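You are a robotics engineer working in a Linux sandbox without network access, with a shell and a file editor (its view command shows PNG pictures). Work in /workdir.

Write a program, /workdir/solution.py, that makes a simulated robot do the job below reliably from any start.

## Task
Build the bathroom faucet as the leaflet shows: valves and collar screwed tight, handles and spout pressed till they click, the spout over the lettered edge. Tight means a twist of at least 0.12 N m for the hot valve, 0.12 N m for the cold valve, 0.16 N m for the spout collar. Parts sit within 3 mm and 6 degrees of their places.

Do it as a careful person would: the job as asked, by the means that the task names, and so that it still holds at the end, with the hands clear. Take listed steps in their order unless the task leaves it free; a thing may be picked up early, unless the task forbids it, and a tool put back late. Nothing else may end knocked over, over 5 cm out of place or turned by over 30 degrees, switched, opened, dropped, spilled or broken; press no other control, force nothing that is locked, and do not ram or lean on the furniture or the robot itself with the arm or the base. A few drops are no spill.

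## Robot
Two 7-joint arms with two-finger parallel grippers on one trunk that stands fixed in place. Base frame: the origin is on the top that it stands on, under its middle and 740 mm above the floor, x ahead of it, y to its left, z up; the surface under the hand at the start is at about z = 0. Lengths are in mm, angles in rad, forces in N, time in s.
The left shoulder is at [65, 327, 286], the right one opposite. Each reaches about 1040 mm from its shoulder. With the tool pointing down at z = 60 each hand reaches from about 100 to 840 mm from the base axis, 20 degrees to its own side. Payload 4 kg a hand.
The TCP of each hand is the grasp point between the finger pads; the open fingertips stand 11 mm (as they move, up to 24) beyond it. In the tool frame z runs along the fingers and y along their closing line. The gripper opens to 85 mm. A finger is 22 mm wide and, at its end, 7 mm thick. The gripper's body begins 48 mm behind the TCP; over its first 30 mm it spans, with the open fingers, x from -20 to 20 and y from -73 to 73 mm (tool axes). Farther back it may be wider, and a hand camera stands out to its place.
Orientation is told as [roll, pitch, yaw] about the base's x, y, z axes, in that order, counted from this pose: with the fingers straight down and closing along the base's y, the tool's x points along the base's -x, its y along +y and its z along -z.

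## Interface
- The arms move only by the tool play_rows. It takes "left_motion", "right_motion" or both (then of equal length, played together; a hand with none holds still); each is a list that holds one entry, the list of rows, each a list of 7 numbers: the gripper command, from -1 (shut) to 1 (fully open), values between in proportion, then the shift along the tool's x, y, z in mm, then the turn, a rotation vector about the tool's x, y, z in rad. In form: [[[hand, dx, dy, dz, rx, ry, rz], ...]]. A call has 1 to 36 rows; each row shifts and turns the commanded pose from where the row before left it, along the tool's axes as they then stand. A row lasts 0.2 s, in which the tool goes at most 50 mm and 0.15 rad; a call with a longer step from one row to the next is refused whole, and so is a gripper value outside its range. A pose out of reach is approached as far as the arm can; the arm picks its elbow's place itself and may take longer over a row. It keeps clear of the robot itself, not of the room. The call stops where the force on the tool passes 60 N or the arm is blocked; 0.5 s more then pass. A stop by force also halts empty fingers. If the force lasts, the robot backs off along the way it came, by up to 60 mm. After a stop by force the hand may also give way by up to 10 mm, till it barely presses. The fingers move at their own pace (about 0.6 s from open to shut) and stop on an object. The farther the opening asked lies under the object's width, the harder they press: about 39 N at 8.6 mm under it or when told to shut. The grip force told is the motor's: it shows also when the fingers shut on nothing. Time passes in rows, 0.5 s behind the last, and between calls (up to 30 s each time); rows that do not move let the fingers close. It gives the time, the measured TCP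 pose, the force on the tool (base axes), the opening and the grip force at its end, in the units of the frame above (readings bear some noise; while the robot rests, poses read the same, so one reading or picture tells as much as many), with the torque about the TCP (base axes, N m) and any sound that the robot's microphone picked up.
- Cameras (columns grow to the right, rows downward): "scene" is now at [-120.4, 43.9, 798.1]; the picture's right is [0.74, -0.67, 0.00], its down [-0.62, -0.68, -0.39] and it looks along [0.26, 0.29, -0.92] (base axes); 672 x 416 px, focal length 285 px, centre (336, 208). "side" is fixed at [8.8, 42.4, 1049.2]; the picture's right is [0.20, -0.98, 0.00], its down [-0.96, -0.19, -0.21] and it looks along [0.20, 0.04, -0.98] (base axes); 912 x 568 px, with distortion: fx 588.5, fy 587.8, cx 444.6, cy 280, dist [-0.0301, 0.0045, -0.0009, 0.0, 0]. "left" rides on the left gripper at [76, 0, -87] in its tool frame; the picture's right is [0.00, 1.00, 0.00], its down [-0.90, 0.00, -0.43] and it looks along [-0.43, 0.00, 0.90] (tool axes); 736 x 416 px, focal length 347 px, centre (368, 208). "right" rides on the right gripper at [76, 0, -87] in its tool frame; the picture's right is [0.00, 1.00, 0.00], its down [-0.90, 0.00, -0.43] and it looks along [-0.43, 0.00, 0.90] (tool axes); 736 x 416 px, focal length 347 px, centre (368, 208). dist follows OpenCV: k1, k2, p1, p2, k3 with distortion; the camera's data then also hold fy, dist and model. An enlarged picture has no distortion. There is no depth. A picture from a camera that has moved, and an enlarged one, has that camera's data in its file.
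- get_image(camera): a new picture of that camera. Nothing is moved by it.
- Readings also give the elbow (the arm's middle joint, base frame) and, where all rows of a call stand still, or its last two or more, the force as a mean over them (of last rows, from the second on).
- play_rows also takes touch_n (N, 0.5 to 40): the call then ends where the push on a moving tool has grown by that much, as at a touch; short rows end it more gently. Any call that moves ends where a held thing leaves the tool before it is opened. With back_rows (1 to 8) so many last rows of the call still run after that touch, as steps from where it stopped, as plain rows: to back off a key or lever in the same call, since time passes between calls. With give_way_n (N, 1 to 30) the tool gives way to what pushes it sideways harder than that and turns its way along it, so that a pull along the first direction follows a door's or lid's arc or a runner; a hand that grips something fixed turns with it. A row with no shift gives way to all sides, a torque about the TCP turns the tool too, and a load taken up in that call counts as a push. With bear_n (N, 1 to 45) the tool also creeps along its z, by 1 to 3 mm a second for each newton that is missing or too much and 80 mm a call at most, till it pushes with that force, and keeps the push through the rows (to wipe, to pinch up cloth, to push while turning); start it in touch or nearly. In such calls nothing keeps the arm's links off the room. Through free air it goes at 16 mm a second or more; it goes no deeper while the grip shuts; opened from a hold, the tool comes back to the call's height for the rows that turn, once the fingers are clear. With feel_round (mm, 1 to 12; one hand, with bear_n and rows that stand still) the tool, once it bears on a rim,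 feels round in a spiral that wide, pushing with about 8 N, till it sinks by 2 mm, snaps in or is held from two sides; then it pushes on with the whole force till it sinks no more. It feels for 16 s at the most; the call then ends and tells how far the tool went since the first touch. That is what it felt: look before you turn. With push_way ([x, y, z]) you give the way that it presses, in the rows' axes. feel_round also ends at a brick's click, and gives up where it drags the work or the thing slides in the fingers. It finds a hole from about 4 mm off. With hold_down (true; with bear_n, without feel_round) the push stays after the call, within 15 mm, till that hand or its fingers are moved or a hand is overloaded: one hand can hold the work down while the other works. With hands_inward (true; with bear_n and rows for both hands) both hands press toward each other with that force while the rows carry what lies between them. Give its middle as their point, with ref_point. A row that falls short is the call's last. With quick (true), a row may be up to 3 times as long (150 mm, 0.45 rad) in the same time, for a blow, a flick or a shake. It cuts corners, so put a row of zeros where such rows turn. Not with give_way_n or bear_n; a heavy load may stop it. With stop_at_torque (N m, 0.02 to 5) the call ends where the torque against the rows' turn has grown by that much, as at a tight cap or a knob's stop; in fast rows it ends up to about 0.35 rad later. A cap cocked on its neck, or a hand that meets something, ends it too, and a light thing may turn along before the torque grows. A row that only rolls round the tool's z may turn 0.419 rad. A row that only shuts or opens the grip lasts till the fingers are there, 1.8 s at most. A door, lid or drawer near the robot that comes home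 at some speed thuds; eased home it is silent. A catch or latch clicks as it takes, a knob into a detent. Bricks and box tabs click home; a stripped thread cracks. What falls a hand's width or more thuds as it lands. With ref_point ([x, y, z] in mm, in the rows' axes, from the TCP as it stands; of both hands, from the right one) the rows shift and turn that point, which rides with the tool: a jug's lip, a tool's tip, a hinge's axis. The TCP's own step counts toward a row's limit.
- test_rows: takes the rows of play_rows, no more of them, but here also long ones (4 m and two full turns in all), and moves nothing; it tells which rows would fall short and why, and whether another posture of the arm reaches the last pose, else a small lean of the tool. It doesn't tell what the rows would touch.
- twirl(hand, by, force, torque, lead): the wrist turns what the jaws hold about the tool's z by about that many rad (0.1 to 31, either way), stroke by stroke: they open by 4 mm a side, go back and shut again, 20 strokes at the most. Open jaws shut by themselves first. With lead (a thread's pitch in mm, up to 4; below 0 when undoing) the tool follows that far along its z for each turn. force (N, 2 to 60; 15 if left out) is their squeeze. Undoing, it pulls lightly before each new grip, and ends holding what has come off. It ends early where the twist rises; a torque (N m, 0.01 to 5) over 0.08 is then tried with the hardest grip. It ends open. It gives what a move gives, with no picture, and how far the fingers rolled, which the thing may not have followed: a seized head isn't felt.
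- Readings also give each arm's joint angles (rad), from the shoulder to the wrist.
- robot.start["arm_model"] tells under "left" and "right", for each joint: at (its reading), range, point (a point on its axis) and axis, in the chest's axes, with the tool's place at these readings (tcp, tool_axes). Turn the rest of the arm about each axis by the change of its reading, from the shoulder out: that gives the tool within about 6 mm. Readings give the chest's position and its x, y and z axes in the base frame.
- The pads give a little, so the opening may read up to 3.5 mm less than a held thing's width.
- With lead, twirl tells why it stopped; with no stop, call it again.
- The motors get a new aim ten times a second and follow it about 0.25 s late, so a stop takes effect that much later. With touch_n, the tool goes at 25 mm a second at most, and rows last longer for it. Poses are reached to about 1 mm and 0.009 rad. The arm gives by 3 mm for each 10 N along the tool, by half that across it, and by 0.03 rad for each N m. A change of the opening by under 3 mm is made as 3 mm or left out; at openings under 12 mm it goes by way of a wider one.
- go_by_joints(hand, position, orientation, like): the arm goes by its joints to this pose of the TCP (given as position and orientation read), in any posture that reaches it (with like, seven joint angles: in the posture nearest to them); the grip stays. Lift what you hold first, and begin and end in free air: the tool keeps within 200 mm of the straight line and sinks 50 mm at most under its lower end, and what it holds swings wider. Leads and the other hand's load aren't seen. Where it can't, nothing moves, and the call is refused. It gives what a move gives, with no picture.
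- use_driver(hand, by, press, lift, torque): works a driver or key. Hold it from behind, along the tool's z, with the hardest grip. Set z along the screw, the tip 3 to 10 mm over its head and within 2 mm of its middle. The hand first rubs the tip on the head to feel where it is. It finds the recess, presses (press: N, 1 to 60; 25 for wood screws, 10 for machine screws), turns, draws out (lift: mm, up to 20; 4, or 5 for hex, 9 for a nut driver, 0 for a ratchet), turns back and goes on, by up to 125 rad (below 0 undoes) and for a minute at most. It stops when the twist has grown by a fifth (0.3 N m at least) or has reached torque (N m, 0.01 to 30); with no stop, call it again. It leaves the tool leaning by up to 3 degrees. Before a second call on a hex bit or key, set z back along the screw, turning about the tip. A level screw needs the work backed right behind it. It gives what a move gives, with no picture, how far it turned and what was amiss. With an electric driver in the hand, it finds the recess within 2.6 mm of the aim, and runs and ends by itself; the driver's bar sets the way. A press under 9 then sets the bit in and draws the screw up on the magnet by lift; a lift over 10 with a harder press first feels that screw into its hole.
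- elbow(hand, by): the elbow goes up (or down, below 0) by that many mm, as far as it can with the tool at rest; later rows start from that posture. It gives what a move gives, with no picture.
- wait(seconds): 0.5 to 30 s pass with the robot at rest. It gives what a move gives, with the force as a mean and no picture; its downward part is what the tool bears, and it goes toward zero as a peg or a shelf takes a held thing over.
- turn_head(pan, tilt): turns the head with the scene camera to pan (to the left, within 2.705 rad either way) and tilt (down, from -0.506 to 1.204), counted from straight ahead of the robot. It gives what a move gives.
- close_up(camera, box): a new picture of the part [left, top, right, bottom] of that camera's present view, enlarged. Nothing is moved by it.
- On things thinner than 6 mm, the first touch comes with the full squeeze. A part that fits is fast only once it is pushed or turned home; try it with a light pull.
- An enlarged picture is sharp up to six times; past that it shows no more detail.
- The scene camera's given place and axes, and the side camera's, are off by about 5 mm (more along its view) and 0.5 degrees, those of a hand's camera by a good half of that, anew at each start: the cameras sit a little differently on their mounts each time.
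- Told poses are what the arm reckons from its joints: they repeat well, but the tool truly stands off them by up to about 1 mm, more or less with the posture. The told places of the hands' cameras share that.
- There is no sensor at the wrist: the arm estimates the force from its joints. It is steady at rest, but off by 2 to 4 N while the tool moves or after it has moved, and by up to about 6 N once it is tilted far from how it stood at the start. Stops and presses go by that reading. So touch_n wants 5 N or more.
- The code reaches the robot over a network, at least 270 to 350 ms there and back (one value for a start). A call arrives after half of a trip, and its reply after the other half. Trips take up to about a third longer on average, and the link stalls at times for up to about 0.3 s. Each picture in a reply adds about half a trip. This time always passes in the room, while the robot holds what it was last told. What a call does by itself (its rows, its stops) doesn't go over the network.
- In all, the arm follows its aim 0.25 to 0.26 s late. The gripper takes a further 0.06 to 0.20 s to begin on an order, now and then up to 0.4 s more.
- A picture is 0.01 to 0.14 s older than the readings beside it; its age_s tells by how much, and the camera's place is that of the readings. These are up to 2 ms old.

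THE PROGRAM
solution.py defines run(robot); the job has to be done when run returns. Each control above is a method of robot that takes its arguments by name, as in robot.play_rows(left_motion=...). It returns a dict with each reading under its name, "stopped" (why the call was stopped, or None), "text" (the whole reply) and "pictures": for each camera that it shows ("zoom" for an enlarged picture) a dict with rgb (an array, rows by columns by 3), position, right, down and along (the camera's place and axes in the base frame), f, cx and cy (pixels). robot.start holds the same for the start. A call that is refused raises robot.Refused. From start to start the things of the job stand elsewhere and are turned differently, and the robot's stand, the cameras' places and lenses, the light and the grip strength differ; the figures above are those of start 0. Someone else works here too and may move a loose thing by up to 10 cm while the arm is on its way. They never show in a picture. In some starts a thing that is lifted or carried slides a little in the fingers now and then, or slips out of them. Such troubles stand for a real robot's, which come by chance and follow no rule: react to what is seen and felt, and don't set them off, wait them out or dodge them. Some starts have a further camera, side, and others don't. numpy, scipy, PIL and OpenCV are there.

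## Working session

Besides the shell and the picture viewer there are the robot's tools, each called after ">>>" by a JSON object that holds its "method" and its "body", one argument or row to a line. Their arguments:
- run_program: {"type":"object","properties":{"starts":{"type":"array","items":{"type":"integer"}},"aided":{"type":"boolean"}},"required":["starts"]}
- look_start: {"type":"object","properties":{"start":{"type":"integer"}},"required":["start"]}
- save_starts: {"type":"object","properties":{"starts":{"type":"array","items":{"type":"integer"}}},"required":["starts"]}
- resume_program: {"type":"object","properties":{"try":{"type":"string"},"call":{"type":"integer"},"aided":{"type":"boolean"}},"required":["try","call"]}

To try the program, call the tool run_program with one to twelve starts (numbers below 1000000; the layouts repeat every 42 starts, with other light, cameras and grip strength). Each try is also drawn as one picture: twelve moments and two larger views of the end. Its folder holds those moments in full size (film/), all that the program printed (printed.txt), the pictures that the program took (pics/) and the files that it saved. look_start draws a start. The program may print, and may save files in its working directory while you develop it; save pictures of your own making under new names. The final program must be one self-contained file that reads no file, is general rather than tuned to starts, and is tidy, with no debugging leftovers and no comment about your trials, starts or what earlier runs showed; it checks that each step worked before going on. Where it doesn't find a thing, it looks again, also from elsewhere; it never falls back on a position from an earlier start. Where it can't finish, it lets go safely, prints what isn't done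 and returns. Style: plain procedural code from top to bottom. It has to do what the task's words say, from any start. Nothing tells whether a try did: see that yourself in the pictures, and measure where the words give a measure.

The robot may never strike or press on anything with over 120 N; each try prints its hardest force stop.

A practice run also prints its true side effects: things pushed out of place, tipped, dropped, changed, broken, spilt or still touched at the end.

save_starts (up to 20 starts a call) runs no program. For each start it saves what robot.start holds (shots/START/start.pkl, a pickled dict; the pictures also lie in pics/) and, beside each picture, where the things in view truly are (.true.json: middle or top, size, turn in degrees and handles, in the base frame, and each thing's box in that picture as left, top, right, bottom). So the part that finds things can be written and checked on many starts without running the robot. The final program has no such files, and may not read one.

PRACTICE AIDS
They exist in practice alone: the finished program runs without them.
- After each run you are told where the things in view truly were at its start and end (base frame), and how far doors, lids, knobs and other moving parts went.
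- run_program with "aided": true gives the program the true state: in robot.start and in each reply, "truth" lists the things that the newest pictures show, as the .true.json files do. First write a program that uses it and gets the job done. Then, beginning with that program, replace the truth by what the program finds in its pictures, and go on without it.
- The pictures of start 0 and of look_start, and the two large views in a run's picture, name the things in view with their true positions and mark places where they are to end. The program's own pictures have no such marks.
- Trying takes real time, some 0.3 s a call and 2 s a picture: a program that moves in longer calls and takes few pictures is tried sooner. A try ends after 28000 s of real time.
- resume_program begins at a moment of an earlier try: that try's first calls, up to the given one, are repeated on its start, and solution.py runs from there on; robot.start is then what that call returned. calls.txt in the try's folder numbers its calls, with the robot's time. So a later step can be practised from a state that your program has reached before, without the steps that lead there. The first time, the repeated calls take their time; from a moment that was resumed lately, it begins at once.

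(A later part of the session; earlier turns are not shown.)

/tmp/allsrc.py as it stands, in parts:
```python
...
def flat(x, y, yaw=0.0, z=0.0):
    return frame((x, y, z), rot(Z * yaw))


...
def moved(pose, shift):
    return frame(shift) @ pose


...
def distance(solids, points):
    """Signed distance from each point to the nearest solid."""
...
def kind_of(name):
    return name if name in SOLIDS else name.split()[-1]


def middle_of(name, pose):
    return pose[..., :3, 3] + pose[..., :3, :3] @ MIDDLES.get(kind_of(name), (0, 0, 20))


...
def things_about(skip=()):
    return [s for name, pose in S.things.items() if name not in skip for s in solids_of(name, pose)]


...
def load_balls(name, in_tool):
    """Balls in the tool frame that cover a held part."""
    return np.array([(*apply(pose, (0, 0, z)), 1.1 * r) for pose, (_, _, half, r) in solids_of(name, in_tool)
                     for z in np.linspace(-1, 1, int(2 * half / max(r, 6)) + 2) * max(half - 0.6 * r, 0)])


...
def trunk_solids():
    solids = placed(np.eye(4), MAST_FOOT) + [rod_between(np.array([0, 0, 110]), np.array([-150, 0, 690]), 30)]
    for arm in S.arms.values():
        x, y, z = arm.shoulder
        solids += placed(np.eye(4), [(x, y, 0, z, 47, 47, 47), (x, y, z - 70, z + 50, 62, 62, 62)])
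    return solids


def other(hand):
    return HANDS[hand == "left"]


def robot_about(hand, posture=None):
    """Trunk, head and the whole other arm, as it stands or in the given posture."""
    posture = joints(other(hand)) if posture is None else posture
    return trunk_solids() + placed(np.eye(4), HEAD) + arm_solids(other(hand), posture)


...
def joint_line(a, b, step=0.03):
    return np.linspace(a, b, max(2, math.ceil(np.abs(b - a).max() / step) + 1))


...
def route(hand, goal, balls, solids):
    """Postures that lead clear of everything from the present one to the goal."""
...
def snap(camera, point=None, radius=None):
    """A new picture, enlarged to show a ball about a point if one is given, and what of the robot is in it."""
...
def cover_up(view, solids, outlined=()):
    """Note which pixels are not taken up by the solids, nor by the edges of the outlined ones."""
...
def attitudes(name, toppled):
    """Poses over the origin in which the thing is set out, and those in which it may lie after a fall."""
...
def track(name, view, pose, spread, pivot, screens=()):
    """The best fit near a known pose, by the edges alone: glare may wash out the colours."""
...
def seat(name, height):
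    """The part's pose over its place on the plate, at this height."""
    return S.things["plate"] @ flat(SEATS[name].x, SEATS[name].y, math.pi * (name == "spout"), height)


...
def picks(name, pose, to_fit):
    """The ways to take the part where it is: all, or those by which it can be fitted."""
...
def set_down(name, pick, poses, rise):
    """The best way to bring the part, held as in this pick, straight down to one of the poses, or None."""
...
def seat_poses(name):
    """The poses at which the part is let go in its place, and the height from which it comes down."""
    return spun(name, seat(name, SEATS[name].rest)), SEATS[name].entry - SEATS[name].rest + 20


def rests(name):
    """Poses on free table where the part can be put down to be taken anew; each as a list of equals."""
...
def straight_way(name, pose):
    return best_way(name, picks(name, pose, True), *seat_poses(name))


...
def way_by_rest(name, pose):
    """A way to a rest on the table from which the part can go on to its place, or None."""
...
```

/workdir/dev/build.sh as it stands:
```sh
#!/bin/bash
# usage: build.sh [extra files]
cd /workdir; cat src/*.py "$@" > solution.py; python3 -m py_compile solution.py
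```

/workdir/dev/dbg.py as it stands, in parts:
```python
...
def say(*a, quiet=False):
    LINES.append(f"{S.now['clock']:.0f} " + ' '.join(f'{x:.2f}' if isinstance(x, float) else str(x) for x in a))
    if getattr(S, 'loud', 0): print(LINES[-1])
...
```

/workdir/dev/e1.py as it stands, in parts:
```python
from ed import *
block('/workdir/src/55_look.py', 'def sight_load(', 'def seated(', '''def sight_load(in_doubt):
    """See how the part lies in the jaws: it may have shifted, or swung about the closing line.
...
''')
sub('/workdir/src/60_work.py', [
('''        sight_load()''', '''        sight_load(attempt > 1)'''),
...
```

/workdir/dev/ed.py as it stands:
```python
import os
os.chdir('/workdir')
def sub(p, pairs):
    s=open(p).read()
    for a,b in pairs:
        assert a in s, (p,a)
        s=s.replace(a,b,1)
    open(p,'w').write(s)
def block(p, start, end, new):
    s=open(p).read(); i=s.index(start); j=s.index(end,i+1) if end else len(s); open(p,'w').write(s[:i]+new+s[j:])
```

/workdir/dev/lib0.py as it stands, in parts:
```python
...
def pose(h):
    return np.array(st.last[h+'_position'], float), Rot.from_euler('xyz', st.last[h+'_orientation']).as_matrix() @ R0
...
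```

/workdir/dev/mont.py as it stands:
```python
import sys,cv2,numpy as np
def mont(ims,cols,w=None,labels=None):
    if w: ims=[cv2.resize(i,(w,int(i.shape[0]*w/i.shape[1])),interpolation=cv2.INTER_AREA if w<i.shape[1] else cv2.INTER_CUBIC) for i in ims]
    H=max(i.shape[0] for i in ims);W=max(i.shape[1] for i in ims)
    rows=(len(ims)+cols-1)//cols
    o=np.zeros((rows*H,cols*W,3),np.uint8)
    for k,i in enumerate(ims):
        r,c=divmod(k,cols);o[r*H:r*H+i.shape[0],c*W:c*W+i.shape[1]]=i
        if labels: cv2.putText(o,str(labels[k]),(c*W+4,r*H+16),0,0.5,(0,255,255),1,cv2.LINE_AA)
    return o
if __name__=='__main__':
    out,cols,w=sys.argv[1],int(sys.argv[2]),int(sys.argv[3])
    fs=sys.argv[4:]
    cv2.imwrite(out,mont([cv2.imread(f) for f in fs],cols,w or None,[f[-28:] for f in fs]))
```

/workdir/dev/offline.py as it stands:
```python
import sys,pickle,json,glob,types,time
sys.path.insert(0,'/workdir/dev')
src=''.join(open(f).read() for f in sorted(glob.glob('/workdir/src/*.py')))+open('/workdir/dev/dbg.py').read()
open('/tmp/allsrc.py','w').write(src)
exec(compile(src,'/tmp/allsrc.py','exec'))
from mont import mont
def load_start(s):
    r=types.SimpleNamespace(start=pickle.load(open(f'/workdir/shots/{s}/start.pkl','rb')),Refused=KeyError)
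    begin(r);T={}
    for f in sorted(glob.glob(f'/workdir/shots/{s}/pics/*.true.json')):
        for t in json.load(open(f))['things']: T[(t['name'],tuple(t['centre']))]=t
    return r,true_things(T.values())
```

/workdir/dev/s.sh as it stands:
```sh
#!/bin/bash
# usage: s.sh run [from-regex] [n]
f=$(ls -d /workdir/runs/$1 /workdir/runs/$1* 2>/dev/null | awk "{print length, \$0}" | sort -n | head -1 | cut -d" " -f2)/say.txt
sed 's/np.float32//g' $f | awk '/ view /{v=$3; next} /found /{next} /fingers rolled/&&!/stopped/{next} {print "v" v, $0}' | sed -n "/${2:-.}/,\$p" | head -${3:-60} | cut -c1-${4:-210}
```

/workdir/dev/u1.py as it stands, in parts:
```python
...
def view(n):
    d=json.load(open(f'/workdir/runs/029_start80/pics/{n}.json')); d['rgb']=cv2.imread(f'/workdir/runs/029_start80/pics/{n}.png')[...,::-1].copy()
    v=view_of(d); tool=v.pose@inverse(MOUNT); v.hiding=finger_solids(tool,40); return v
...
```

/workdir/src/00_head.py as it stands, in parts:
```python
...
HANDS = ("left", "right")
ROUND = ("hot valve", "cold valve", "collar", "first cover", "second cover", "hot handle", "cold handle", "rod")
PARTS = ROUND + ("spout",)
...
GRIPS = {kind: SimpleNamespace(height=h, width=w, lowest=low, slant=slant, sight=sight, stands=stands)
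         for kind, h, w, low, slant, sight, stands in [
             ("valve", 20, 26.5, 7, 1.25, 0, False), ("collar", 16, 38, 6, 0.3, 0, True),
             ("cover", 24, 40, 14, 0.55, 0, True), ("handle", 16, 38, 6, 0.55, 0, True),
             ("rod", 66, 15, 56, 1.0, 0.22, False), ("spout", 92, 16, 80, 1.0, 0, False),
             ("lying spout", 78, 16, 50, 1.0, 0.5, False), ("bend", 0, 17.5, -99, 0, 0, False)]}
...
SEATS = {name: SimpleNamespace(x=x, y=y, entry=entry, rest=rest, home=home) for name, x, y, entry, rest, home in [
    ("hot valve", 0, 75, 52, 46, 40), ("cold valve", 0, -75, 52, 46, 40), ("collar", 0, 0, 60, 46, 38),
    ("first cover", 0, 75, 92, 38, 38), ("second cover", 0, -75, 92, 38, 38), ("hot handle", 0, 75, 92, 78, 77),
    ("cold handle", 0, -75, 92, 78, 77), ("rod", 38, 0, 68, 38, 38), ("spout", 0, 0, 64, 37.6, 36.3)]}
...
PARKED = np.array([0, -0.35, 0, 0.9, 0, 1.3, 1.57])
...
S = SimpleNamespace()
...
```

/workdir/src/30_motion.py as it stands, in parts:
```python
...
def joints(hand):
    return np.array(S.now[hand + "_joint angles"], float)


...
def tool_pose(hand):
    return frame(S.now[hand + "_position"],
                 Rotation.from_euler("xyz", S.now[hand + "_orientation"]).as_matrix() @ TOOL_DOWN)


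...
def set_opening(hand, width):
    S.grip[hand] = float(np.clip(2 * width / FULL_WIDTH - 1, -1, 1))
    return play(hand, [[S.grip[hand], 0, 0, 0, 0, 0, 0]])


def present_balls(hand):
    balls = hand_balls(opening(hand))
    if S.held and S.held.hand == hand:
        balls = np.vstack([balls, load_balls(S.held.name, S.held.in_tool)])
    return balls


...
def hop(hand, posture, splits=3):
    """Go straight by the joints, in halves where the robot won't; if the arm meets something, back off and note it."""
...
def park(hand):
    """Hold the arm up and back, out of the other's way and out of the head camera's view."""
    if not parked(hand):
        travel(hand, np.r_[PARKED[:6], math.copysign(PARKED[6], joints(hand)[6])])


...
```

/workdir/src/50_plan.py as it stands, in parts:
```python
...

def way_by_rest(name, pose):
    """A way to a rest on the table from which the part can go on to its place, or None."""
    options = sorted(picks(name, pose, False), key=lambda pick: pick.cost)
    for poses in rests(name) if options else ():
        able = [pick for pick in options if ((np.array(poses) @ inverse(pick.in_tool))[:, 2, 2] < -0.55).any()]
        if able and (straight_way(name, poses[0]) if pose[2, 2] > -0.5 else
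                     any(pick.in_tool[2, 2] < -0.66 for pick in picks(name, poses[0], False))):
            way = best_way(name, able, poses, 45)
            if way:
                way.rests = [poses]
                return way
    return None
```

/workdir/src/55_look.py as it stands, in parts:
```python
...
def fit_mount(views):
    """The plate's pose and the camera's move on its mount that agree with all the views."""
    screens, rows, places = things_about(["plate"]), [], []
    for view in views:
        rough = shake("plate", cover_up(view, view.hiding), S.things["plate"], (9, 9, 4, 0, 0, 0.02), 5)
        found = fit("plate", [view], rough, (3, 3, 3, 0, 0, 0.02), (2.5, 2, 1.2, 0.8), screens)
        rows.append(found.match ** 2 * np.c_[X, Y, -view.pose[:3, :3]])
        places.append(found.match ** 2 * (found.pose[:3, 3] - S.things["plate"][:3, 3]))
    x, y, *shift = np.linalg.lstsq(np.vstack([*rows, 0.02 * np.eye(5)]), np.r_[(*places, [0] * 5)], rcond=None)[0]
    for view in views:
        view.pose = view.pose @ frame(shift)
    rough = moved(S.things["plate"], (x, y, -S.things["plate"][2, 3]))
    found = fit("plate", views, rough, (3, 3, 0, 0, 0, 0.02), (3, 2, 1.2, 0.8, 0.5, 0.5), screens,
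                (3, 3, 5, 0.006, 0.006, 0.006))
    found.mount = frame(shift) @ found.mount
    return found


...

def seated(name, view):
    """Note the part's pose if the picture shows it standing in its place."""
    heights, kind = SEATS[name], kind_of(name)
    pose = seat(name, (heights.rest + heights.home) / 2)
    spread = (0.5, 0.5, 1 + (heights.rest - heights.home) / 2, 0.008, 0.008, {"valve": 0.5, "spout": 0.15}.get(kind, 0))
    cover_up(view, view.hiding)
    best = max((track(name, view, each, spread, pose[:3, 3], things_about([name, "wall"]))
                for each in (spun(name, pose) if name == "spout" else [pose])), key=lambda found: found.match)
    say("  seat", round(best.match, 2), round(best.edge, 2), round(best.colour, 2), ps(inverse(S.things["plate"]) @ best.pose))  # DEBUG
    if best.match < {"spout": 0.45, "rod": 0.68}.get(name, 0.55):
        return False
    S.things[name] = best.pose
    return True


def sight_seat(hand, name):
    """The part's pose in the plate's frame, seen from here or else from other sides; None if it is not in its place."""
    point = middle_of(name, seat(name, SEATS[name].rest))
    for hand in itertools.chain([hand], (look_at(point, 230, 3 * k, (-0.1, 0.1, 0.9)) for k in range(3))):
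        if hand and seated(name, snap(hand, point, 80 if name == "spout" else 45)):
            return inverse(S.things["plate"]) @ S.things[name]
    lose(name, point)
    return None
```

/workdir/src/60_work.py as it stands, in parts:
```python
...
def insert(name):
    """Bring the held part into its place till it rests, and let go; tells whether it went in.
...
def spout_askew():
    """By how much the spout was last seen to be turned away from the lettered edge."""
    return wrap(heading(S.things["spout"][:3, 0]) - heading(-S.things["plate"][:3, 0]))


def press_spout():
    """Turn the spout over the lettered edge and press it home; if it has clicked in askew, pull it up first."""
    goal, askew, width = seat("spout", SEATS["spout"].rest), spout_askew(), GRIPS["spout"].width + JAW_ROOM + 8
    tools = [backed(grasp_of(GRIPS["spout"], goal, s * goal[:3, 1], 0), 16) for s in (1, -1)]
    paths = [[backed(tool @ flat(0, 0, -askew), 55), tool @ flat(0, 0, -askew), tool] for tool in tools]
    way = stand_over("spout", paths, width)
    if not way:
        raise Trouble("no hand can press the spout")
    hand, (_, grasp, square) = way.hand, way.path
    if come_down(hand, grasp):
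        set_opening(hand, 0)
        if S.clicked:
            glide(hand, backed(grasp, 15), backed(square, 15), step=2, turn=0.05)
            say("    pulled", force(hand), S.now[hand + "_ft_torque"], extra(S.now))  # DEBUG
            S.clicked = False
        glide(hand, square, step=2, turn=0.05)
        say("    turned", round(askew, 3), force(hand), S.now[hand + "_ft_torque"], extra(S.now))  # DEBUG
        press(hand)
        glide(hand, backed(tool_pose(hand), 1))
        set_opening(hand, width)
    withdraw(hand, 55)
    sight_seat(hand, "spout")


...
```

```bash
cd /workdir/dev; for r in 033_start66 034_start59 035_start64; do echo "=== $r"; ./s.sh $r TIPPED 9999 170 | grep -v "track \|  plate " | head -40; done
```

```text
=== 033_start66
v1 1299 TIPPED [ 501.2 -109.4   10.5] z[-991.  131.    0.] y1.44
v2 1305 spout [ 492.5 -130.6   10.1] z[-986.  165.    0.] y1.40 ('left', 0.66, True)
v4 1328   seen [ 493.5 -130.3   10.4] z[-987.  162.    0.] y1.41 off [0.97 0.  ]
v6 1357   lowered 2.60 [ 2.6 -1.7  0.5]
v7 1359   seat 0.49 0.27 0.00 [ 0.5 -0.5 37.7] z[ -18.   23. 1000.] y2.39
v8 1387     turned -0.75 [-0.9 -0.1  2.2] [-0.03, -0.15, -0.1] 
v8 1389     press 14 [-0.5 -0.2 12.5] [202.7, 181.0, 160.6] 
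v8 1392     press 24 [ 1.1 -2.2 23.8] [205.1, 179.9, 159.5] heard: snap
v9 1397   seat 0.6 0.54 0.74 [-0.2 -0.4 36.1] z[   2.    4. 1000.] y3.13
v9 1397 INSTALLED [-0.2 -0.4 36.1] z[   2.    4. 1000.] y3.13
v10 1413 PULL [ 0.4  0.5 -0.4] heard: pop
v10 1420     press 14 [-1.1 -2.6 12.4] [202.1, 181.4, 161.4] 
v10 1422     press 24 [-1.  -3.  21.5] [201.8, 180.2, 160.5] heard: snap
v11 1427   seat 0.58 0.56 0.83 [ 0.3  0.4 36.3] z[   3.   -0. 1000.] y2.76
v11 1427 ASKEW True [ 0.3  0.4 36.3] z[   3.   -0. 1000.] y2.76
v12 1445     pulled [-0.3 -1.  -0.9] [0.07, -0.16, -0.14] heard: pop
v12 1447     turned -0.38 [-0.2 -1.   1.6] [-0.11, 0.0, -0.26] 
v12 1450     press 14 [-0.5 -2.3 12.8] [202.7, 181.1, 161.8] 
v12 1452     press 24 [ 0.1 -2.3 23.2] [202.2, 179.9, 160.8] heard: snap
v13 1457   seat 0.63 0.57 0.86 [ 0.  -0.8 37.3] z[   6.    6. 1000.] y-3.12
v13 1457 MENDED True [ 0.  -0.8 37.3] z[   6.    6. 1000.] y-3.12
v14 1467   seat 0.81 0.42 1.00 [38.2 -0.  38.3] z[  -0.    0. 1000.] y0.00
v14 1474 cpu 25.87
=== 034_start59
v1 1029 TIPPED [ 360.6 -117.    10.5] z[ 793. -609.    0.] y-2.23
v2 1032 spout [ 370.4 -110.5    9.8] z[ 703. -711.    0.] y-2.36 ('right', 0, False)
v4 1048   seen [ 370.2 -110.9   10.8] z[ 707. -707.    0.] y-2.36 off [0.18 0.01]
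v4 1074 spout [ 479.3 -252.2   11. ] z[-499.  867.   -2.] y0.52 ('left', 0.66, True)
v6 1089   seen [ 480.6 -252.6    9.4] z[-498.  867.    0.] y0.52 off [1.43 0.  ]
v8 1116   lowered 18.50 [ 1.1  1.4 -3. ]
v10 1124   lowered 2.90 [ 1.1  1.  -1. ]
v11 1127   seat 0.78 0.52 0.21 [-0.1 -1.1 37.4] z[ -11.   24. 1000.] y2.37
v12 1156     turned -0.77 [ 1.3 -1.2  1.6] [0.12, -0.17, -0.04] 
v12 1159     press 14 [-0.7 -2.7 13.5] [251.7, 130.5, 160.3] 
v12 1161     press 24 [ 0.  -1.7 23.2] [254.7, 129.9, 159.5] heard: snap
v13 1166   seat 0.64 0.53 0.78 [-0.3  0.7 33.2] z[   3.   -5. 1000.] y-3.14
v13 1166 INSTALLED [-0.3  0.7 33.2] z[   3.   -5. 1000.] y-3.14
v14 1182 PULL [-0.3 -0.9 -0.3] heard: pop
v14 1188     press 14 [ 1.2 -2.1 13.4] [252.6, 130.1, 161.1] 
v14 1191     press 24 [ 0.5 -2.2 22.8] [251.7, 129.4, 160.0] heard: snap
v15 1195   seat 0.58 0.53 0.84 [-0.6 -0.1 36.9] z[   4.    9. 1000.] y2.75
v15 1195 ASKEW True [-0.6 -0.1 36.9] z[   4.    9. 1000.] y2.75
v16 1212     pulled [-0.3 -1.1 -0.6] [-0.3, 0.11, 0.0] heard: pop
v16 1214     turned -0.39 [-1.4 -1.   1.4] [0.05, -0.05, 0.06] 
v16 1217     press 14 [-1.5 -2.  12.7] [251.5, 130.5, 160.5] 
v16 1220     press 24 [-1.9 -3.4 23.6] [251.1, 129.7, 159.5] heard: snap
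v17 1224   seat 0.7 0.53 0.71 [-1.   0.5 33.3] z[  10.    0. 1000.] y-3.14
v17 1224 MENDED True [-1.   0.5 33.3] z[  10.    0. 1000.] y-3.14
v18 1234   seat 0.84 0.45 1.00 [37.9  0.  37.7] z[   1.    2. 1000.] y-0.00
v18 1241 cpu 31.29
=== 035_start64
v1 1054 TIPPED [401.2  -6.1  10.5] z[ 131. -991.    0.] y-3.01
v2 1056 spout [416.5  -7.2  10. ] z[ -60. -998.    0.] y3.08 ('left', 0, False)
v4 1073   seen [417.7  -7.6  13. ] z[ -58. -997.  -46.] y3.08 off [1.32 0.  ]
v4 1098 spout [ 492.8 -143.    11.1] z[-867.  498.   -2.] y1.05 ('left', 0.66, True)
v6 1108   seen [ 492.9 -143.2   10.3] z[-867.  498.    0.] y1.05 off [0.16 0.  ]
v8 1141   lowered 3.30 [ 0.4 -3.1 -1.4]
v9 1144   seat 0.64 0.44 0.21 [-0.5 -0.3 36.8] z[ -20.    4. 1000.] y2.30
v10 1174     turned -0.85 [1.2 1.4 1.4] [0.21, 0.23, -0.05] 
v10 1176     press 14 [ 0.1 -0.1 13.9] [201.6, 231.0, 159.1] 
v10 1179     press 24 [ 1.2 -0.7 23.8] [203.7, 229.9, 157.9] heard: snap
v11 1183   seat 0.62 0.54 0.71 [ 0.  -0.7 35.3] z[  -1.    3. 1000.] y-3.09
v11 1183 INSTALLED [ 0.  -0.7 35.3] z[  -1.    3. 1000.] y-3.09
v12 1193   seat 0.87 0.47 1.00 [37.9  0.  37.6] z[  -1.    1. 1000.] y0.00
v12 1199 cpu 21.02
```

```bash
cd /workdir/dev; python3 - <<'EOF'
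import sys; sys.path.insert(0,'/workdir/dev')
from ed import *
sub('/workdir/src/55_look.py',[('''def seated(name, view):
    """Note the part's pose if the picture shows it standing in its place."""
''','''def seated(hand, name):
    """Note the part's pose if the hand's camera shows it standing in its place."""
'''),('''    cover_up(view, view.hiding)
    best = max((track(name, view, each,''','''    view = snap(hand, middle_of(name, seat(name, heights.rest)), 80 if name == "spout" else 45)
    cover_up(view, view.hiding)
    best = max((track(name, view, each,'''),
('''seated(name, snap(hand, point, 80 if name == "spout" else 45))''','seated(hand, name)')])
sub('/workdir/src/60_work.py',[('''    hand, (_, grasp, square) = way.hand, way.path
''','''    hand, square = way.hand, way.path[2]
    seated(hand, "spout")
    grasp = square @ flat(0, 0, -spout_askew())
''')])
EOF
sed -n '/^def seated/,$p' ../src/55_look.py | grep -v DEBUG; sed -n '/^def press_spout/,/^def in_place/p' ../src/60_work.py | grep -v DEBUG; ./build.sh dev/dbg.py /tmp/resume_state.py dev/exp_i.py
```

```text
def seated(hand, name):
    """Note the part's pose if the hand's camera shows it standing in its place."""
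    heights, kind = SEATS[name], kind_of(name)
    pose = seat(name, (heights.rest + heights.home) / 2)
    spread = (0.5, 0.5, 1 + (heights.rest - heights.home) / 2, 0.008, 0.008, {"valve": 0.5, "spout": 0.15}.get(kind, 0))
    view = snap(hand, middle_of(name, seat(name, heights.rest)), 80 if name == "spout" else 45)
    cover_up(view, view.hiding)
    best = max((track(name, view, each, spread, pose[:3, 3], things_about([name, "wall"]))
                for each in (spun(name, pose) if name == "spout" else [pose])), key=lambda found: found.match)
    if best.match < {"spout": 0.45, "rod": 0.68}.get(name, 0.55):
        return False
    S.things[name] = best.pose
    return True


def sight_seat(hand, name):
    """The part's pose in the plate's frame, seen from here or else from other sides; None if it is not in its place."""
    point = middle_of(name, seat(name, SEATS[name].rest))
    for hand in itertools.chain([hand], (look_at(point, 230, 3 * k, (-0.1, 0.1, 0.9)) for k in range(3))):
        if hand and seated(hand, name):
            return inverse(S.things["plate"]) @ S.things[name]
    lose(name, point)
    return None
def press_spout():
    """Turn the spout over the lettered edge and press it home; if it has clicked in askew, pull it up first."""
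    goal, askew, width = seat("spout", SEATS["spout"].rest), spout_askew(), GRIPS["spout"].width + JAW_ROOM + 8
    tools = [backed(grasp_of(GRIPS["spout"], goal, s * goal[:3, 1], 0), 16) for s in (1, -1)]
    paths = [[backed(tool @ flat(0, 0, -askew), 55), tool @ flat(0, 0, -askew), tool] for tool in tools]
    way = stand_over("spout", paths, width)
    if not way:
        raise Trouble("no hand can press the spout")
    hand, square = way.hand, way.path[2]
    seated(hand, "spout")
    grasp = square @ flat(0, 0, -spout_askew())
    if come_down(hand, grasp):
        set_opening(hand, 0)
        if S.clicked:
            glide(hand, backed(grasp, 15), backed(square, 15), step=2, turn=0.05)
            S.clicked = False
        glide(hand, square, step=2, turn=0.05)
        press(hand)
        glide(hand, backed(tool_pose(hand), 1))
        set_opening(hand, width)
    withdraw(hand, 55)
    sight_seat(hand, "spout")


def fasten(name):
    """Finish a part that rests in its place; tells whether it is done."""
    kind = kind_of(name)
    if kind in PITCHES:
        return screw(name)
    if kind == "spout":
        if not S.clicked or abs(spout_askew()) > ASKEW:
            press_spout()
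        return in_place(name) and S.clicked and abs(spout_askew()) <= ASKEW
    if kind == "handle" and not S.clicked:
        press_handle(name)
    if kind == "rod":
        sight_seat(None, name)
    return in_place(name) and (S.clicked or kind != "handle")


def in_place(name):
```

>>> {"method": "resume_program", "body": {
  "try": "027_start64",
  "call": 364
}}

```text
start 64: the program ran to its end; ended at 1166 s after 66 calls; force stops 0; side effects: none; picture: runs/036_start64/film.png
truly, at the start (base frame, mm): valve cover middle [293.0, 441.0, 19.0], turned -44.0 degrees; valve cover middle [347.0, 551.0, 19.0], turned -65.0 degrees; plug rod middle [260.0, -87.0, 41.0], turned -98.0 degrees; hot valve middle [350.0, 190.0, 12.0], turned 18.0 degrees; hot faucet handle middle [135.0, 26.0, 13.0], turned -102.0 degrees; cold valve middle [283.0, 159.0, 12.0], turned -178.0 degrees; cold faucet handle middle [368.0, 28.0, 13.0], turned 102.0 degrees; spout collar middle [297.0, 295.0, 13.0], turned -54.0 degrees; faucet spout middle [235.0, -8.0, 80.0], turned -98.0 degrees; spout block middle [266.0, -47.0, 17.0], turned -98.0 degrees; leaflet middle [537.0, 236.0, 133.0], turned -86.0 degrees
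truly, at the end (base frame, mm): valve cover middle [202.0, 305.0, 57.0], turned -29.0 degrees; valve cover middle [202.0, 155.0, 57.0], turned -125.0 degrees; plug rod middle [240.0, 230.0, 74.0], turned -68.0 degrees; hot faucet handle middle [202.0, 305.0, 90.0], turned 123.0 degrees; cold faucet handle middle [202.0, 155.0, 90.0], turned 132.0 degrees; spout collar middle [202.0, 230.0, 52.0], turned -54.0 degrees; faucet spout middle [168.0, 230.0, 111.0], turned -90.0 degrees
The faucet is built.
```

```bash
cd /workdir/dev; for r in 036_start64; do echo "=== $r"; ./s.sh $r TIPPED 9999 170 | grep -v "track \|  plate " | head -40; done
```

```text
=== 036_start64
v1 1054 TIPPED [401.2  -6.1  10.5] z[ 131. -991.    0.] y-3.01
v2 1057 spout [420.5  -7.4  10.4] z[-132. -991.    0.] y3.01 ('left', 0.66, True)
v4 1072   seen [421.5  -7.4   9.9] z[-131. -991.    0.] y3.01 off [1.1 0. ]
v6 1101   lowered 2.00 [-2.1  0.1 -5. ]
v7 1104   seat 0.70 0.44 0.21 [-1.  -0.9 36.9] z[ -13.   12. 1000.] y2.35
v9 1123   seat 0.59 0.48 0.80 [-0.9 -0.3 38. ] z[  -9.   12. 1000.] y2.38
v9 1139     turned -0.79 [ 3.9 -0.2  0.7] [0.06, -0.02, -0.15] 
v9 1142     press 14 [ 1.2 -2.2 13.2] [202.6, 230.5, 159.7] 
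v9 1144     press 24 [ 1.9 -4.1 24.5] [204.6, 230.5, 158.6] heard: snap
v10 1148   seat 0.61 0.53 0.71 [ 0.5 -0.7 35.5] z[  -2.    3. 1000.] y3.13
v10 1148 INSTALLED [ 0.5 -0.7 35.5] z[  -2.    3. 1000.] y3.13
v11 1158   seat 0.83 0.47 1.00 [37.8 -0.  37.6] z[  -3.    0. 1000.] y0.00
v11 1166 cpu 21.13
```

```bash
cd /workdir/dev; cat > u6.py <<'EOF'
from offline import *
rng=np.random.default_rng(int(sys.argv[1])); tally={}; t0=time.time()
for s in map(int,sys.argv[2:]):
    o=f'{s}:'
    for name in ('cold valve','collar','second cover','hot handle','rod','spout'):
        r,T=load_start(s); S.things=T; S.table=np.array([[-377,-700],[473,700.]]); S.now=dict(S.now)
        for h in HANDS: S.now[h+'_joint angles']=PARKED
        for n in PARTS[:PARTS.index(name)]: T[n]=seat(n,SEATS[n].home)
        home=T.pop(name,T['plate'])[:3,3]; S.toppled={name}; al=attitudes(name,True)
        groups=[[p for p in al if abs(p[2,2])<.2 and (name!='spout' or p[2,1]<0)],[p for p in al if p[2,2]<-.9 or (name=='spout' and p[2,1]>.9) or (name=='rod' and p[2,2]<.2)]]
        for g in filter(None,groups):
            while True:
                c=home+(T['plate'][:3,3]-home)*rng.random()+rng.normal(size=3)*70
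                p=moved(g[rng.integers(len(g))],(c[0],c[1],0)); b=load_balls(name,p)
                if (distance(things_about([name])+trunk_solids(),b[:,:3])-b[:,3]).min()>1: break
            trail=''; p0=p
            for step in range(5):
                T[name]=p
                if straight_way(name,p): trail+='S'; break
                w=way_by_rest(name,p)
                if not w: trail+='!%d'%len(list(picks(name,p,False))); break
                trail+='r'; place=set_down(name,w.pick,w.rests[0],45); p=place.at@w.pick.in_tool
            key=kind_of(name)+('^' if p0[2,2]<-.9 else ''); tally.setdefault(key,{}); tally[key][trail]=tally[key].get(trail,0)+1
            if not trail.endswith('S'): o+=f' {key}:{trail}@{middle_of(name,p0)[:2].round()}'
    print(o,flush=True)
for k,v in tally.items(): print(k,v)
print(round(time.time()-t0))
EOF
(OMP_NUM_THREADS=1 timeout 560 python3 u6.py 1 0 1 3 4 5 8 11 > /tmp/u6a.txt 2>&1 &); sleep 3; OMP_NUM_THREADS=1 timeout 560 python3 u6.py 2 12 15 21 24 30 33 41 > /tmp/u6b.txt 2>&1; sleep 10; cat /tmp/u6a.txt /tmp/u6b.txt
```

```text
0: handle:!0@[90. 13.] rod:!0@[218.  43.]
1: handle:!15@[206. 140.]
3: collar:!21@[206.  28.] cover:!41@[332. 170.] handle:!44@[332. 157.]
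4:
5: handle:!11@[482.  91.] rod:!0@[334. 326.]
8: cover:!10@[322. 403.] handle:!11@[194. 381.]
11: cover:!34@[332. 333.] handle:!15@[110. 241.]
valve {'S': 7}
collar {'rS': 6, '!21': 1}
collar^ {'rrS': 7}
cover {'rS': 4, '!41': 1, '!10': 1, '!34': 1}
cover^ {'rrS': 7}
handle {'!0': 1, '!15': 2, '!44': 1, 'rS': 1, '!11': 2}
handle^ {'rrS': 7}
rod {'rS': 4, '!0': 2, 'S': 8}
spout {'rS': 9, 'S': 5}
156
12: collar:!22@[295. 447.]
15: handle:!20@[197. 232.]
21: handle:!27@[126. 133.] rod:!0@[331. 166.]
24: handle:!10@[290. 147.] rod:!0@[296. 232.]
30: collar:!33@[191.  10.]
33: handle:!6@[116.  17.]
41: collar:!12@[ 353. -139.]
valve {'S': 6, 'rS': 1}
collar {'!22': 1, 'rS': 4, '!33': 1, '!12': 1}
collar^ {'rrS': 7}
cover {'rS': 7}
cover^ {'rrS': 7}
handle {'rS': 3, '!20': 1, '!27': 1, '!10': 1, '!6': 1}
handle^ {'rrS': 7}
rod {'S': 5, 'rS': 7, '!0': 2}
spout {'rS': 6, 'S': 8}
153
```

```bash
cd /workdir/dev; python3 - <<'EOF'
import sys; sys.path.insert(0,'/workdir/dev')
from ed import *
sub('/workdir/src/50_plan.py',[('''        if able and (straight_way(name, poses[0]) if pose[2, 2] > -0.5 else
                     any(pick.in_tool[2, 2] < -0.66 for pick in picks(name, poses[0], False))):
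''','''        if able and leads_on(name, poses[0]):
'''),('''def way_by_rest(''','''def leads_on(name, rest):
    """Whether the part can go on from a rest: to its place, or if it is a stout one that lies, onto its foot."""
    if GRIPS[kind_of(name)].stands and rest[2, 2] < 0.5:
        return any(pick.in_tool[2, 2] < -0.66 for pick in picks(name, rest, False))
    return straight_way(name, rest) is not None


def way_by_rest(''')])
EOF
(OMP_NUM_THREADS=1 timeout 560 python3 u6.py 1 0 1 3 4 5 8 11 > /tmp/u6a.txt 2>&1 &); sleep 3; OMP_NUM_THREADS=1 timeout 560 python3 u6.py 2 12 15 21 24 30 33 41 > /tmp/u6b.txt 2>&1; sleep 15; cat /tmp/u6a.txt /tmp/u6b.txt
```

```text
0: handle:!0@[90. 13.] rod:!0@[218.  43.]
1:
3:
4:
5: rod:!0@[334. 326.]
8:
11:
valve {'S': 7}
collar {'rS': 6, 'rrS': 1}
collar^ {'rrS': 7}
cover {'rS': 4, 'rrS': 3}
cover^ {'rrS': 7}
handle {'!0': 1, 'rrS': 5, 'rS': 1}
handle^ {'rrS': 7}
rod {'rS': 4, '!0': 2, 'S': 8}
spout {'rS': 9, 'S': 5}
173
12:
15:
21: rod:!0@[331. 166.]
24: rod:!0@[296. 232.]
30:
33:
41:
valve {'S': 6, 'rS': 1}
collar {'rrS': 3, 'rS': 4}
collar^ {'rrS': 7}
cover {'rS': 7}
cover^ {'rrS': 7}
handle {'rS': 3, 'rrS': 4}
handle^ {'rrS': 7}
rod {'S': 5, 'rS': 7, '!0': 2}
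spout {'rS': 6, 'S': 8}
166
```

```bash
cd /workdir/dev; cat > exp_j.py <<'EOF'

_deliver_plain = deliver
_DROPPED = set()
def deliver(name):
    held = S.held
    if name not in _DROPPED and not held.rests:
        _DROPPED.add(name); hand = held.hand
        rng = np.random.default_rng(int(abs(S.robot.start['left_position'][0]) * 10) + len(_DROPPED))
        place = set_down(name, held, *seat_poses(name))
        if place:
            park(other(hand))
            way = [joints(hand)] + route(hand, place.posture, present_balls(hand), things_about() + robot_about(hand) + S.fences + S.bumps)
            lines = [joint_line(a, b) for a, b in zip(way, way[1:])]
            left = int(sum(map(len, lines)) * rng.uniform(0, 0.5))
            for q in lines:
                hop(hand, q[min(left, len(q) - 1)]); left -= len(q)
                if left < 0: break
            say('DROP', name, tool_pose(hand)[:3, 3])
            set_opening(hand, held.grip.width + 14); set_opening(hand, 0)
    _deliver_plain(name)
EOF
./build.sh dev/dbg.py dev/exp_j.py
```

```text
(no output)
```

>>> {"method": "run_program", "body": {
  "starts": [42,43,45,53]
}}

```text
start 42: the program ran to its end; ended at 940 s after 383 calls; force stops 0; side effects: none; picture: runs/037_start42/film.png
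truly, at the start (base frame, mm): valve cover middle [117.0, 139.0, 19.0], turned -64.0 degrees; valve cover middle [291.0, 535.0, 19.0], turned -70.0 degrees; plug rod middle [270.0, -76.0, 41.0], turned -79.0 degrees; hot valve middle [363.0, 355.0, 12.0], turned -28.0 degrees; hot faucet handle middle [166.0, -127.0, 13.0], turned -179.0 degrees; cold valve middle [171.0, 555.0, 12.0], turned -134.0 degrees; cold faucet handle middle [334.0, 183.0, 13.0], turned 41.0 degrees; spout collar middle [282.0, 412.0, 13.0], turned 43.0 degrees; faucet spout middle [221.0, -9.0, 80.0], turned -79.0 degrees; leaflet middle [528.0, 207.0, 133.0], turned -90.0 degrees; spout block middle [263.0, -37.0, 17.0], turned -79.0 degrees
truly, at the end (base frame, mm): valve cover middle [117.0, 139.0, 19.0], turned -64.0 degrees; valve cover middle [291.0, 535.0, 19.0], turned -70.0 degrees; plug rod middle [270.0, -76.0, 41.0], turned -79.0 degrees; hot valve middle [503.0, 433.0, 12.0], turned 159.0 degrees; hot faucet handle middle [166.0, -127.0, 13.0], turned -179.0 degrees; cold valve middle [171.0, 555.0, 12.0], turned -134.0 degrees; cold faucet handle middle [334.0, 183.0, 13.0], turned 41.0 degrees; spout collar middle [282.0, 412.0, 13.0], turned 43.0 degrees; faucet spout middle [221.0, -9.0, 80.0], turned -79.0 degrees
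Stopped: the hot valve could not be fitted (no hand can get at the hot valve). Not done: hot valve, cold valve, collar, first cover, second cover, hot handle, cold handle, rod, spout.

start 43: the program ran to its end; ended at 1649 s after 673 calls; force stops 0; side effects: none; picture: runs/037_start43/film.png
truly, at the start (base frame, mm): valve cover middle [129.0, 128.0, 19.0], turned 120.0 degrees; valve cover middle [443.0, 292.0, 19.0], turned -29.0 degrees; plug rod middle [446.0, -174.0, 41.0], turned -70.0 degrees; hot valve middle [426.0, 358.0, 12.0], turned -94.0 degrees; hot faucet handle middle [386.0, 117.0, 13.0], turned -105.0 degrees; cold valve middle [150.0, 286.0, 12.0], turned -23.0 degrees; cold faucet handle middle [150.0, -107.0, 13.0], turned -143.0 degrees; spout collar middle [410.0, 211.0, 13.0], turned 176.0 degrees; faucet spout middle [387.0, -115.0, 80.0], turned -70.0 degrees; spout block middle [433.0, -136.0, 17.0], turned -70.0 degrees; leaflet middle [657.0, 17.0, 133.0], turned -89.0 degrees; valve block middle [262.0, 315.0, 10.0], turned -90.0 degrees
truly, at the end (base frame, mm): valve cover middle [302.0, 155.0, 57.0], turned -140.0 degrees; valve cover middle [301.0, 5.0, 57.0], turned -79.0 degrees; plug rod middle [340.0, 80.0, 74.0], turned -131.0 degrees; hot valve middle [302.0, 155.0, 66.0], turned -163.0 degrees; hot faucet handle middle [302.0, 155.0, 90.0], turned 54.0 degrees; cold valve middle [302.0, 5.0, 66.0], turned 136.0 degrees; cold faucet handle middle [302.0, 5.0, 90.0], turned -120.0 degrees; spout collar middle [302.0, 80.0, 52.0], turned -140.0 degrees; faucet spout middle [268.0, 79.0, 111.0], turned -89.0 degrees
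The faucet is built.

start 45: the program ran to its end; ended at 1672 s after 697 calls; force stops 0; side effects: none; picture: runs/037_start45/film.png
truly, at the start (base frame, mm): valve cover middle [141.0, 129.0, 19.0], turned -169.0 degrees; valve cover middle [221.0, 76.0, 19.0], turned 176.0 degrees; plug rod middle [658.0, -24.0, 41.0], turned -22.0 degrees; hot valve middle [271.0, -180.0, 12.0], turned -2.0 degrees; hot faucet handle middle [381.0, 131.0, 13.0], turned 160.0 degrees; cold valve middle [65.0, 105.0, 12.0], turned -32.0 degrees; cold faucet handle middle [741.0, -164.0, 13.0], turned -138.0 degrees; spout collar middle [137.0, -15.0, 13.0], turned 57.0 degrees; faucet spout middle [575.0, -29.0, 80.0], turned -22.0 degrees; leaflet middle [446.0, 295.0, 133.0], turned -7.0 degrees; valve block middle [135.0, -88.0, 10.0], turned 0.0 degrees; spout block middle [621.0, -9.0, 17.0], turned -22.0 degrees
truly, at the end (base frame, mm): valve cover middle [445.0, -48.0, 57.0], turned 146.0 degrees; valve cover middle [295.0, -48.0, 57.0], turned -176.0 degrees; plug rod middle [370.0, -9.0, 74.0], turned -7.0 degrees; hot valve middle [295.0, -48.0, 66.0], turned -178.0 degrees; hot faucet handle middle [295.0, -48.0, 90.0], turned -38.0 degrees; cold valve middle [445.0, -48.0, 66.0], turned -73.0 degrees; cold faucet handle middle [445.0, -48.0, 90.0], turned -57.0 degrees; spout collar middle [370.0, -48.0, 52.0], turned 85.0 degrees; faucet spout middle [370.0, -82.0, 111.0], turned 0.0 degrees
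The faucet is built.

start 53: the program ran to its end; ended at 1577 s after 631 calls; force stops 0; side effects: none; picture: runs/037_start53/film.png
truly, at the start (base frame, mm): valve cover middle [350.0, 168.0, 19.0], turned -22.0 degrees; valve cover middle [290.0, 325.0, 19.0], turned -97.0 degrees; plug rod middle [225.0, -119.0, 41.0], turned -70.0 degrees; hot valve middle [163.0, 201.0, 12.0], turned 135.0 degrees; hot faucet handle middle [53.0, 124.0, 13.0], turned 112.0 degrees; cold valve middle [165.0, 115.0, 12.0], turned -9.0 degrees; cold faucet handle middle [375.0, 76.0, 13.0], turned -155.0 degrees; spout collar middle [339.0, 417.0, 13.0], turned 25.0 degrees; faucet spout middle [166.0, -61.0, 80.0], turned -70.0 degrees; leaflet middle [584.0, 169.0, 133.0], turned -84.0 degrees; spout block middle [211.0, -82.0, 17.0], turned -70.0 degrees; valve block middle [212.0, 365.0, 10.0], turned -90.0 degrees
truly, at the end (base frame, mm): valve cover middle [252.0, 205.0, 57.0], turned -55.0 degrees; valve cover middle [251.0, 54.0, 57.0], turned -45.0 degrees; plug rod middle [287.0, -18.0, 6.0], turned 108.0 degrees; hot valve middle [252.0, 205.0, 66.0], turned -76.0 degrees; hot faucet handle middle [252.0, 205.0, 90.0], turned 146.0 degrees; cold valve middle [252.0, 55.0, 66.0], turned 104.0 degrees; cold faucet handle middle [252.0, 55.0, 90.0], turned -47.0 degrees; spout collar middle [252.0, 130.0, 52.0], turned -27.0 degrees; faucet spout middle [166.0, -61.0, 80.0], turned -70.0 degrees
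Stopped: the rod could not be fitted (no hand can get at the rod). Not done: rod, spout.
```

```bash
cd /workdir/dev; for d in ../runs/037_*; do echo "=== ${d##*/}"; ./s.sh ${d##*/} . 9999 130 | grep -E "DROP|TROUBLE|CRASH|drag|leant|cpu|^v[0-9]+ [0-9]+ (hot|cold|collar|first|second|rod|spout)" | grep -v "slipped out" | sed -E 's/\.[0-9]+//g; s/ +/ /g' | awk '/DROP/{printf "\n%s %s %s %s %s %s %s %s:", $1,$2,$4,$5,$6,$7,$8,$9; next} /True\)/{printf " S"; next} /False\)/{printf " r"; next} /None$/{printf " N"; next} /drag/{printf " drag"; next} {printf " [%s]", $0}' | cut -c1-420; echo; done
```

```text
=== 037_start42
 S S
v28 162 hot valve [373 433 93] : N drag N drag [v61 303 TROUBLE hot valve the hot valve is not to be found] N drag N drag [v93 474 TROUBLE hot valve the hot valve is not to be found] N drag N drag N drag [v128 659 TROUBLE hot valve the hot valve is not to be found] N drag N drag [v159 832 TROUBLE hot valve the hot valve is not to be found] N drag N drag N drag N drag N [v176 927 TROUBLE hot valve no hand can get at t

=== 037_start43
 S
v15 120 hot valve [511. 199 300. ]: S r S
v30 422 cold valve [408 34 78] : S S
v40 667 collar [357 153 124]  : S r N drag S S S
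v60 980 first cover [216 143 104] : r r S S
v72 1122 second cover [440 269 63. ]: S S
v80 1188 hot handle [361 133 91] : r S S
v95 1321 cold handle [221 -70 94] : S S
v105 1405 rod [ 444 -160 226] : r S S
v116 1501 spout [390 -53 188]  : S [v136 1649 cpu 128]

=== 037_start45
 S r S
v31 184 hot valve [ 340. -214 155]: S r S
v43 514 cold valve [ 484. -178 87]: r N drag r S S
v62 830 collar [142 -15. 142]  : S S
v72 1065 first cover [247 49 104] : S S
v80 1118 second cover [162 125 67] : S S
v88 1171 hot handle [349. 53 138] : r r S S
v102 1306 cold handle [ 739. -162 141]: r r S S
v116 1445 rod [657 -24 129]  : S S
v125 1511 spout [495 -5. 221]  : S [v147 1672 cpu 156]

=== 037_start53
 S
v15 118 hot valve [396 177 418] : S r [v25 357 TROUBLE cold valve the right arm was stopped: stopped (right hand): the held thing left the tool; the commanded pose is no] N drag S
v32 409 cold valve [152 133 66] : r S S
v44 699 collar [352 303 90]  : S r [v49 741 TROUBLE collar the right arm was stopped: stopped (right hand): the held thing left the tool; the commanded pose is now th] S S
v59 970 first cover [303 191 123] : S S
v70 1053 second cover [292 309 77] : r S S
v85 1159 hot handle [173 179. 112. ]: r r r r r r S S
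v107 1347 cold handle [330 75 116] : r r S S
v124 1502 rod [268 -11 194. ] : r [v127 1540 TROUBLE rod the jaws missed the rod] N [v128 1543 TROUBLE rod no hand can get at the rod] N [v128 1543 TROUBLE rod no hand can get at the rod] N [v128 1543 TROUBLE rod no hand can get at the rod] N [v128 1543 TROUBLE rod no hand can get at the rod] N [v128 1543 TROUBLE rod no hand can get at the rod] N [v128 1543 TROUBLE rod no hand can get at the rod] N [v128 1543 TROUBLE
```

```bash
cd /workdir/dev; cp -r ../src /tmp/src_037; ./s.sh 037_start42 DROP 42 170 | grep -v "  plate " ; echo; ./s.sh 037_start53 "DROP rod" 14 200; echo; ./s.sh 037_start53 "DROP hot handle" 30 150 | grep -E "hot handle|seen"; python3 v.py 037_start42 29,31,32,33,36,38; cp ../view/a.png ../view/b.png; python3 v.py 037_start53 125,126,127,128
```

```text
v28 162 DROP hot valve [373.6 433.4  93.2]
v28 165 TROUBLE hot valve the hot valve has slipped out
v29 168 hot valve [501.3 413.3  11. ] z[685. 728.   0.] y0.82 None
v29 168   drag left [-38.97  22.5    0.  ] 0.60
v31 188     track hot valve [0.] 0.00 [0. 0. 0.] [0. 0. 0.]
v32 196 hot valve [501.  413.9  11.4] z[677. 736.   0.] y0.83 None
v32 196   drag left [-31.82  31.82   0.  ] 0.60
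v34 205     track hot valve [0.] 0.00 [0. 0. 0.] [0. 0. 0.]
v61 303 TROUBLE hot valve the hot valve is not to be found
v62 310 hot valve [501.9 414.2  11.8] z[677. 736.   0.] y0.83 None
v62 310   drag left [-31.82  31.82   0.  ] 0.60
v64 318     track hot valve [0.] 0.00 [-0.   -0.01  0.  ] [-0.  0.  0.]
v65 325 hot valve [501.5 414.1  11.6] z[676. 737.   0.] y0.83 None
v65 325   drag left [-43.47  11.65   0.  ] 0.60
v67 333     track hot valve [0.] 0.00 [0. 0. 0.] [0. 0. 0.]
v93 474 TROUBLE hot valve the hot valve is not to be found
v94 483 hot valve [501.5 414.2  11.5] z[680. 733.   0.] y0.82 None
v94 483   drag left [-11.65  43.47   0.  ] 0.60
v96 490     track hot valve [0.] 0.00 [0. 0. 0.] [0. 0. 0.]
v97 503 hot valve [500.9 414.   11.8] z[678. 735.   0.] y0.83 None
v97 503   drag left [-38.97  22.5    0.  ] 0.60
v101 522 hot valve [497.  412.4  11. ] z[547. 837.   0.] y0.99 None
v101 522   drag left [-22.5   38.97   0.  ] 0.60
v103 536     track hot valve [0.] 0.00 [0. 0. 0.] [0. 0. 0.]
v128 659 TROUBLE hot valve the hot valve is not to be found
v129 663 hot valve [497.2 412.2  11.5] z[524. 852.   0.] y1.02 None
v129 663   drag left [-31.82  31.82   0.  ] 0.60
v131 674     track hot valve [0.01] 0.01 [ 0.01  0.04 -0.01] [ 0. -0. -0.]
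v132 681 hot valve [498.1 411.8  12. ] z[523. 853.   0.] y1.02 None
v132 681   drag left [11.65 43.47  0.  ] 0.60
v134 689     track hot valve [0.] 0.00 [0. 0. 0.] [0. 0. 0.]
v159 832 TROUBLE hot valve the hot valve is not to be found
v160 837 hot valve [497.4 412.2  12.4] z[516. 857.   0.] y1.03 None
v160 837   drag left [-11.65  43.47   0.  ] 0.60
v162 848     track hot valve [0.] 0.00 [ 0.  0. -0.] [-0. -0. -0.]
v163 859 hot valve [497.3 411.9  11.1] z[518. 855.   0.] y1.03 None
v163 859   drag left [-11.65  43.47   0.  ] 0.60
v167 880     track hot valve [0.06] 0.06 [ 0.18 -0.55  0.01] [-0.  0.  0.]
v168 885 hot valve [498.5 412.3  11.3] z[538. 843.   0.] y1.00 None
v168 885   drag left [-31.82  31.82   0.  ] 0.60
v172 906 hot valve [493.7 413.3  12. ] z[454. 891.   0.] y1.10 None
v172 906   drag left [-22.5   38.97   0.  ] 0.30

v124 1502 DROP rod [268.6 -11.2 194. ]
v124 1503 ODD play_rows {} heard: thud
v124 1505 TROUBLE rod the rod has slipped out
v125 1508 rod [268.3 -23.8   2.8] z[917. 392.  80.] y0.40 ('left', -0.26, False)
v127 1526   seen [268.6 -23.7   3.3] z[923. 377.  80.] y0.39 off [0.69 0.02]
v127 1536 ODD play_rows {} stopped in row 1 (left hand): the held thing left the tool; the commanded pose is now the measured one
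v127 1540 TROUBLE rod the jaws missed the rod
v128 1543 rod [252.3 -28.7   2.1] z[941. 328.  80.] y0.34 None
v128 1543 TROUBLE rod no hand can get at the rod
v128 1543 rod [252.3 -28.7   2.1] z[941. 328.  80.] y0.34 None
v128 1543 TROUBLE rod no hand can get at the rod
v128 1543 rod [252.3 -28.7   2.1] z[941. 328.  80.] y0.34 None
v128 1543 TROUBLE rod no hand can get at the rod
v128 1543 rod [252.3 -28.7   2.1] z[941. 328.  80.] y0.34 None

v85 1159 DROP hot handle [173.8 179.  112. ]
v85 1162 TROUBLE hot handle the hot handle has slipped out
v86 1166 hot handle [120.8 241.4  23.5] z[624. 782. -13.] y2.54 ('right', -0.26, False)
v88 1173 hot handle [135.3 261.8  18.8] z[-590. -806.   38.] y2.75 ('right', -0.26, False)
v90 1178 hot handle [120.1 241.7  19.3] z[622. 783.   0.] y0.90 ('right', -0.26, False)
v92 1183   seen [121.1 240.6  20.4] z[618. 786.   0.] y0.90 off [1.79 0.  ]
v92 1213 hot handle [400.2 -38.2  21.2] z[    2. -1000.     3.] y0.63 ('right', -0.66, False)
v94 1227 hot handle [400.7 -59.5  19.7] z[ 12. 996. -88.] y-0.50 ('right', 0.79, False)
v96 1240 hot handle [400.8 -36.4  17.3] z[ -14. -997.   74.] y-2.06 ('right', -0.52, False)
v98 1254   seen [401.  -36.4  17.2] z[ -22. -995.   93.] y-0.54 off [0.31 0.01]
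v98 1282 hot handle [400.5 -54.2   0.7] z[   1.    1. 1000.] y-1.04 ('right', 0, True)
v100 1288   seen [400.3 -54.5   0.9] z[   0.    0. 1000.] y0.00 off [0.41 0.  ]
v101 1304     track hot handle [0.94 0.94 0.93 0.94 0.94 0.66] 0.94 [-0.81  0.3   0.74] [-0.   -0.01 -0.  ]
v103 1312     track hot handle [0.63 0.66 0.65 0.54 0.52 0.46] 0.63 [-0.39  0.34  0.1 ] [ 0. -0.  0.]
v105 1329     track hot handle [0.85 0.84 0.57 0.71 0.82 0.56] 0.85 [-0.52  0.5  -0.85] [-0. -0. -0.]
v107 1335   seen [374.3  76.7   0.7] z[   0.    0. 1000.] y0.00 off [1.2 0. ]
v113 1376   seen [364.4  51.7  18.4] z[-764. -641.   79.] y-2.10 off [3.45 0.01]
v115 1411   seen [386.5 -41.7  19.7] z[ 706. -709.    0.] y-0.79 off [2.71 0.  ]
```

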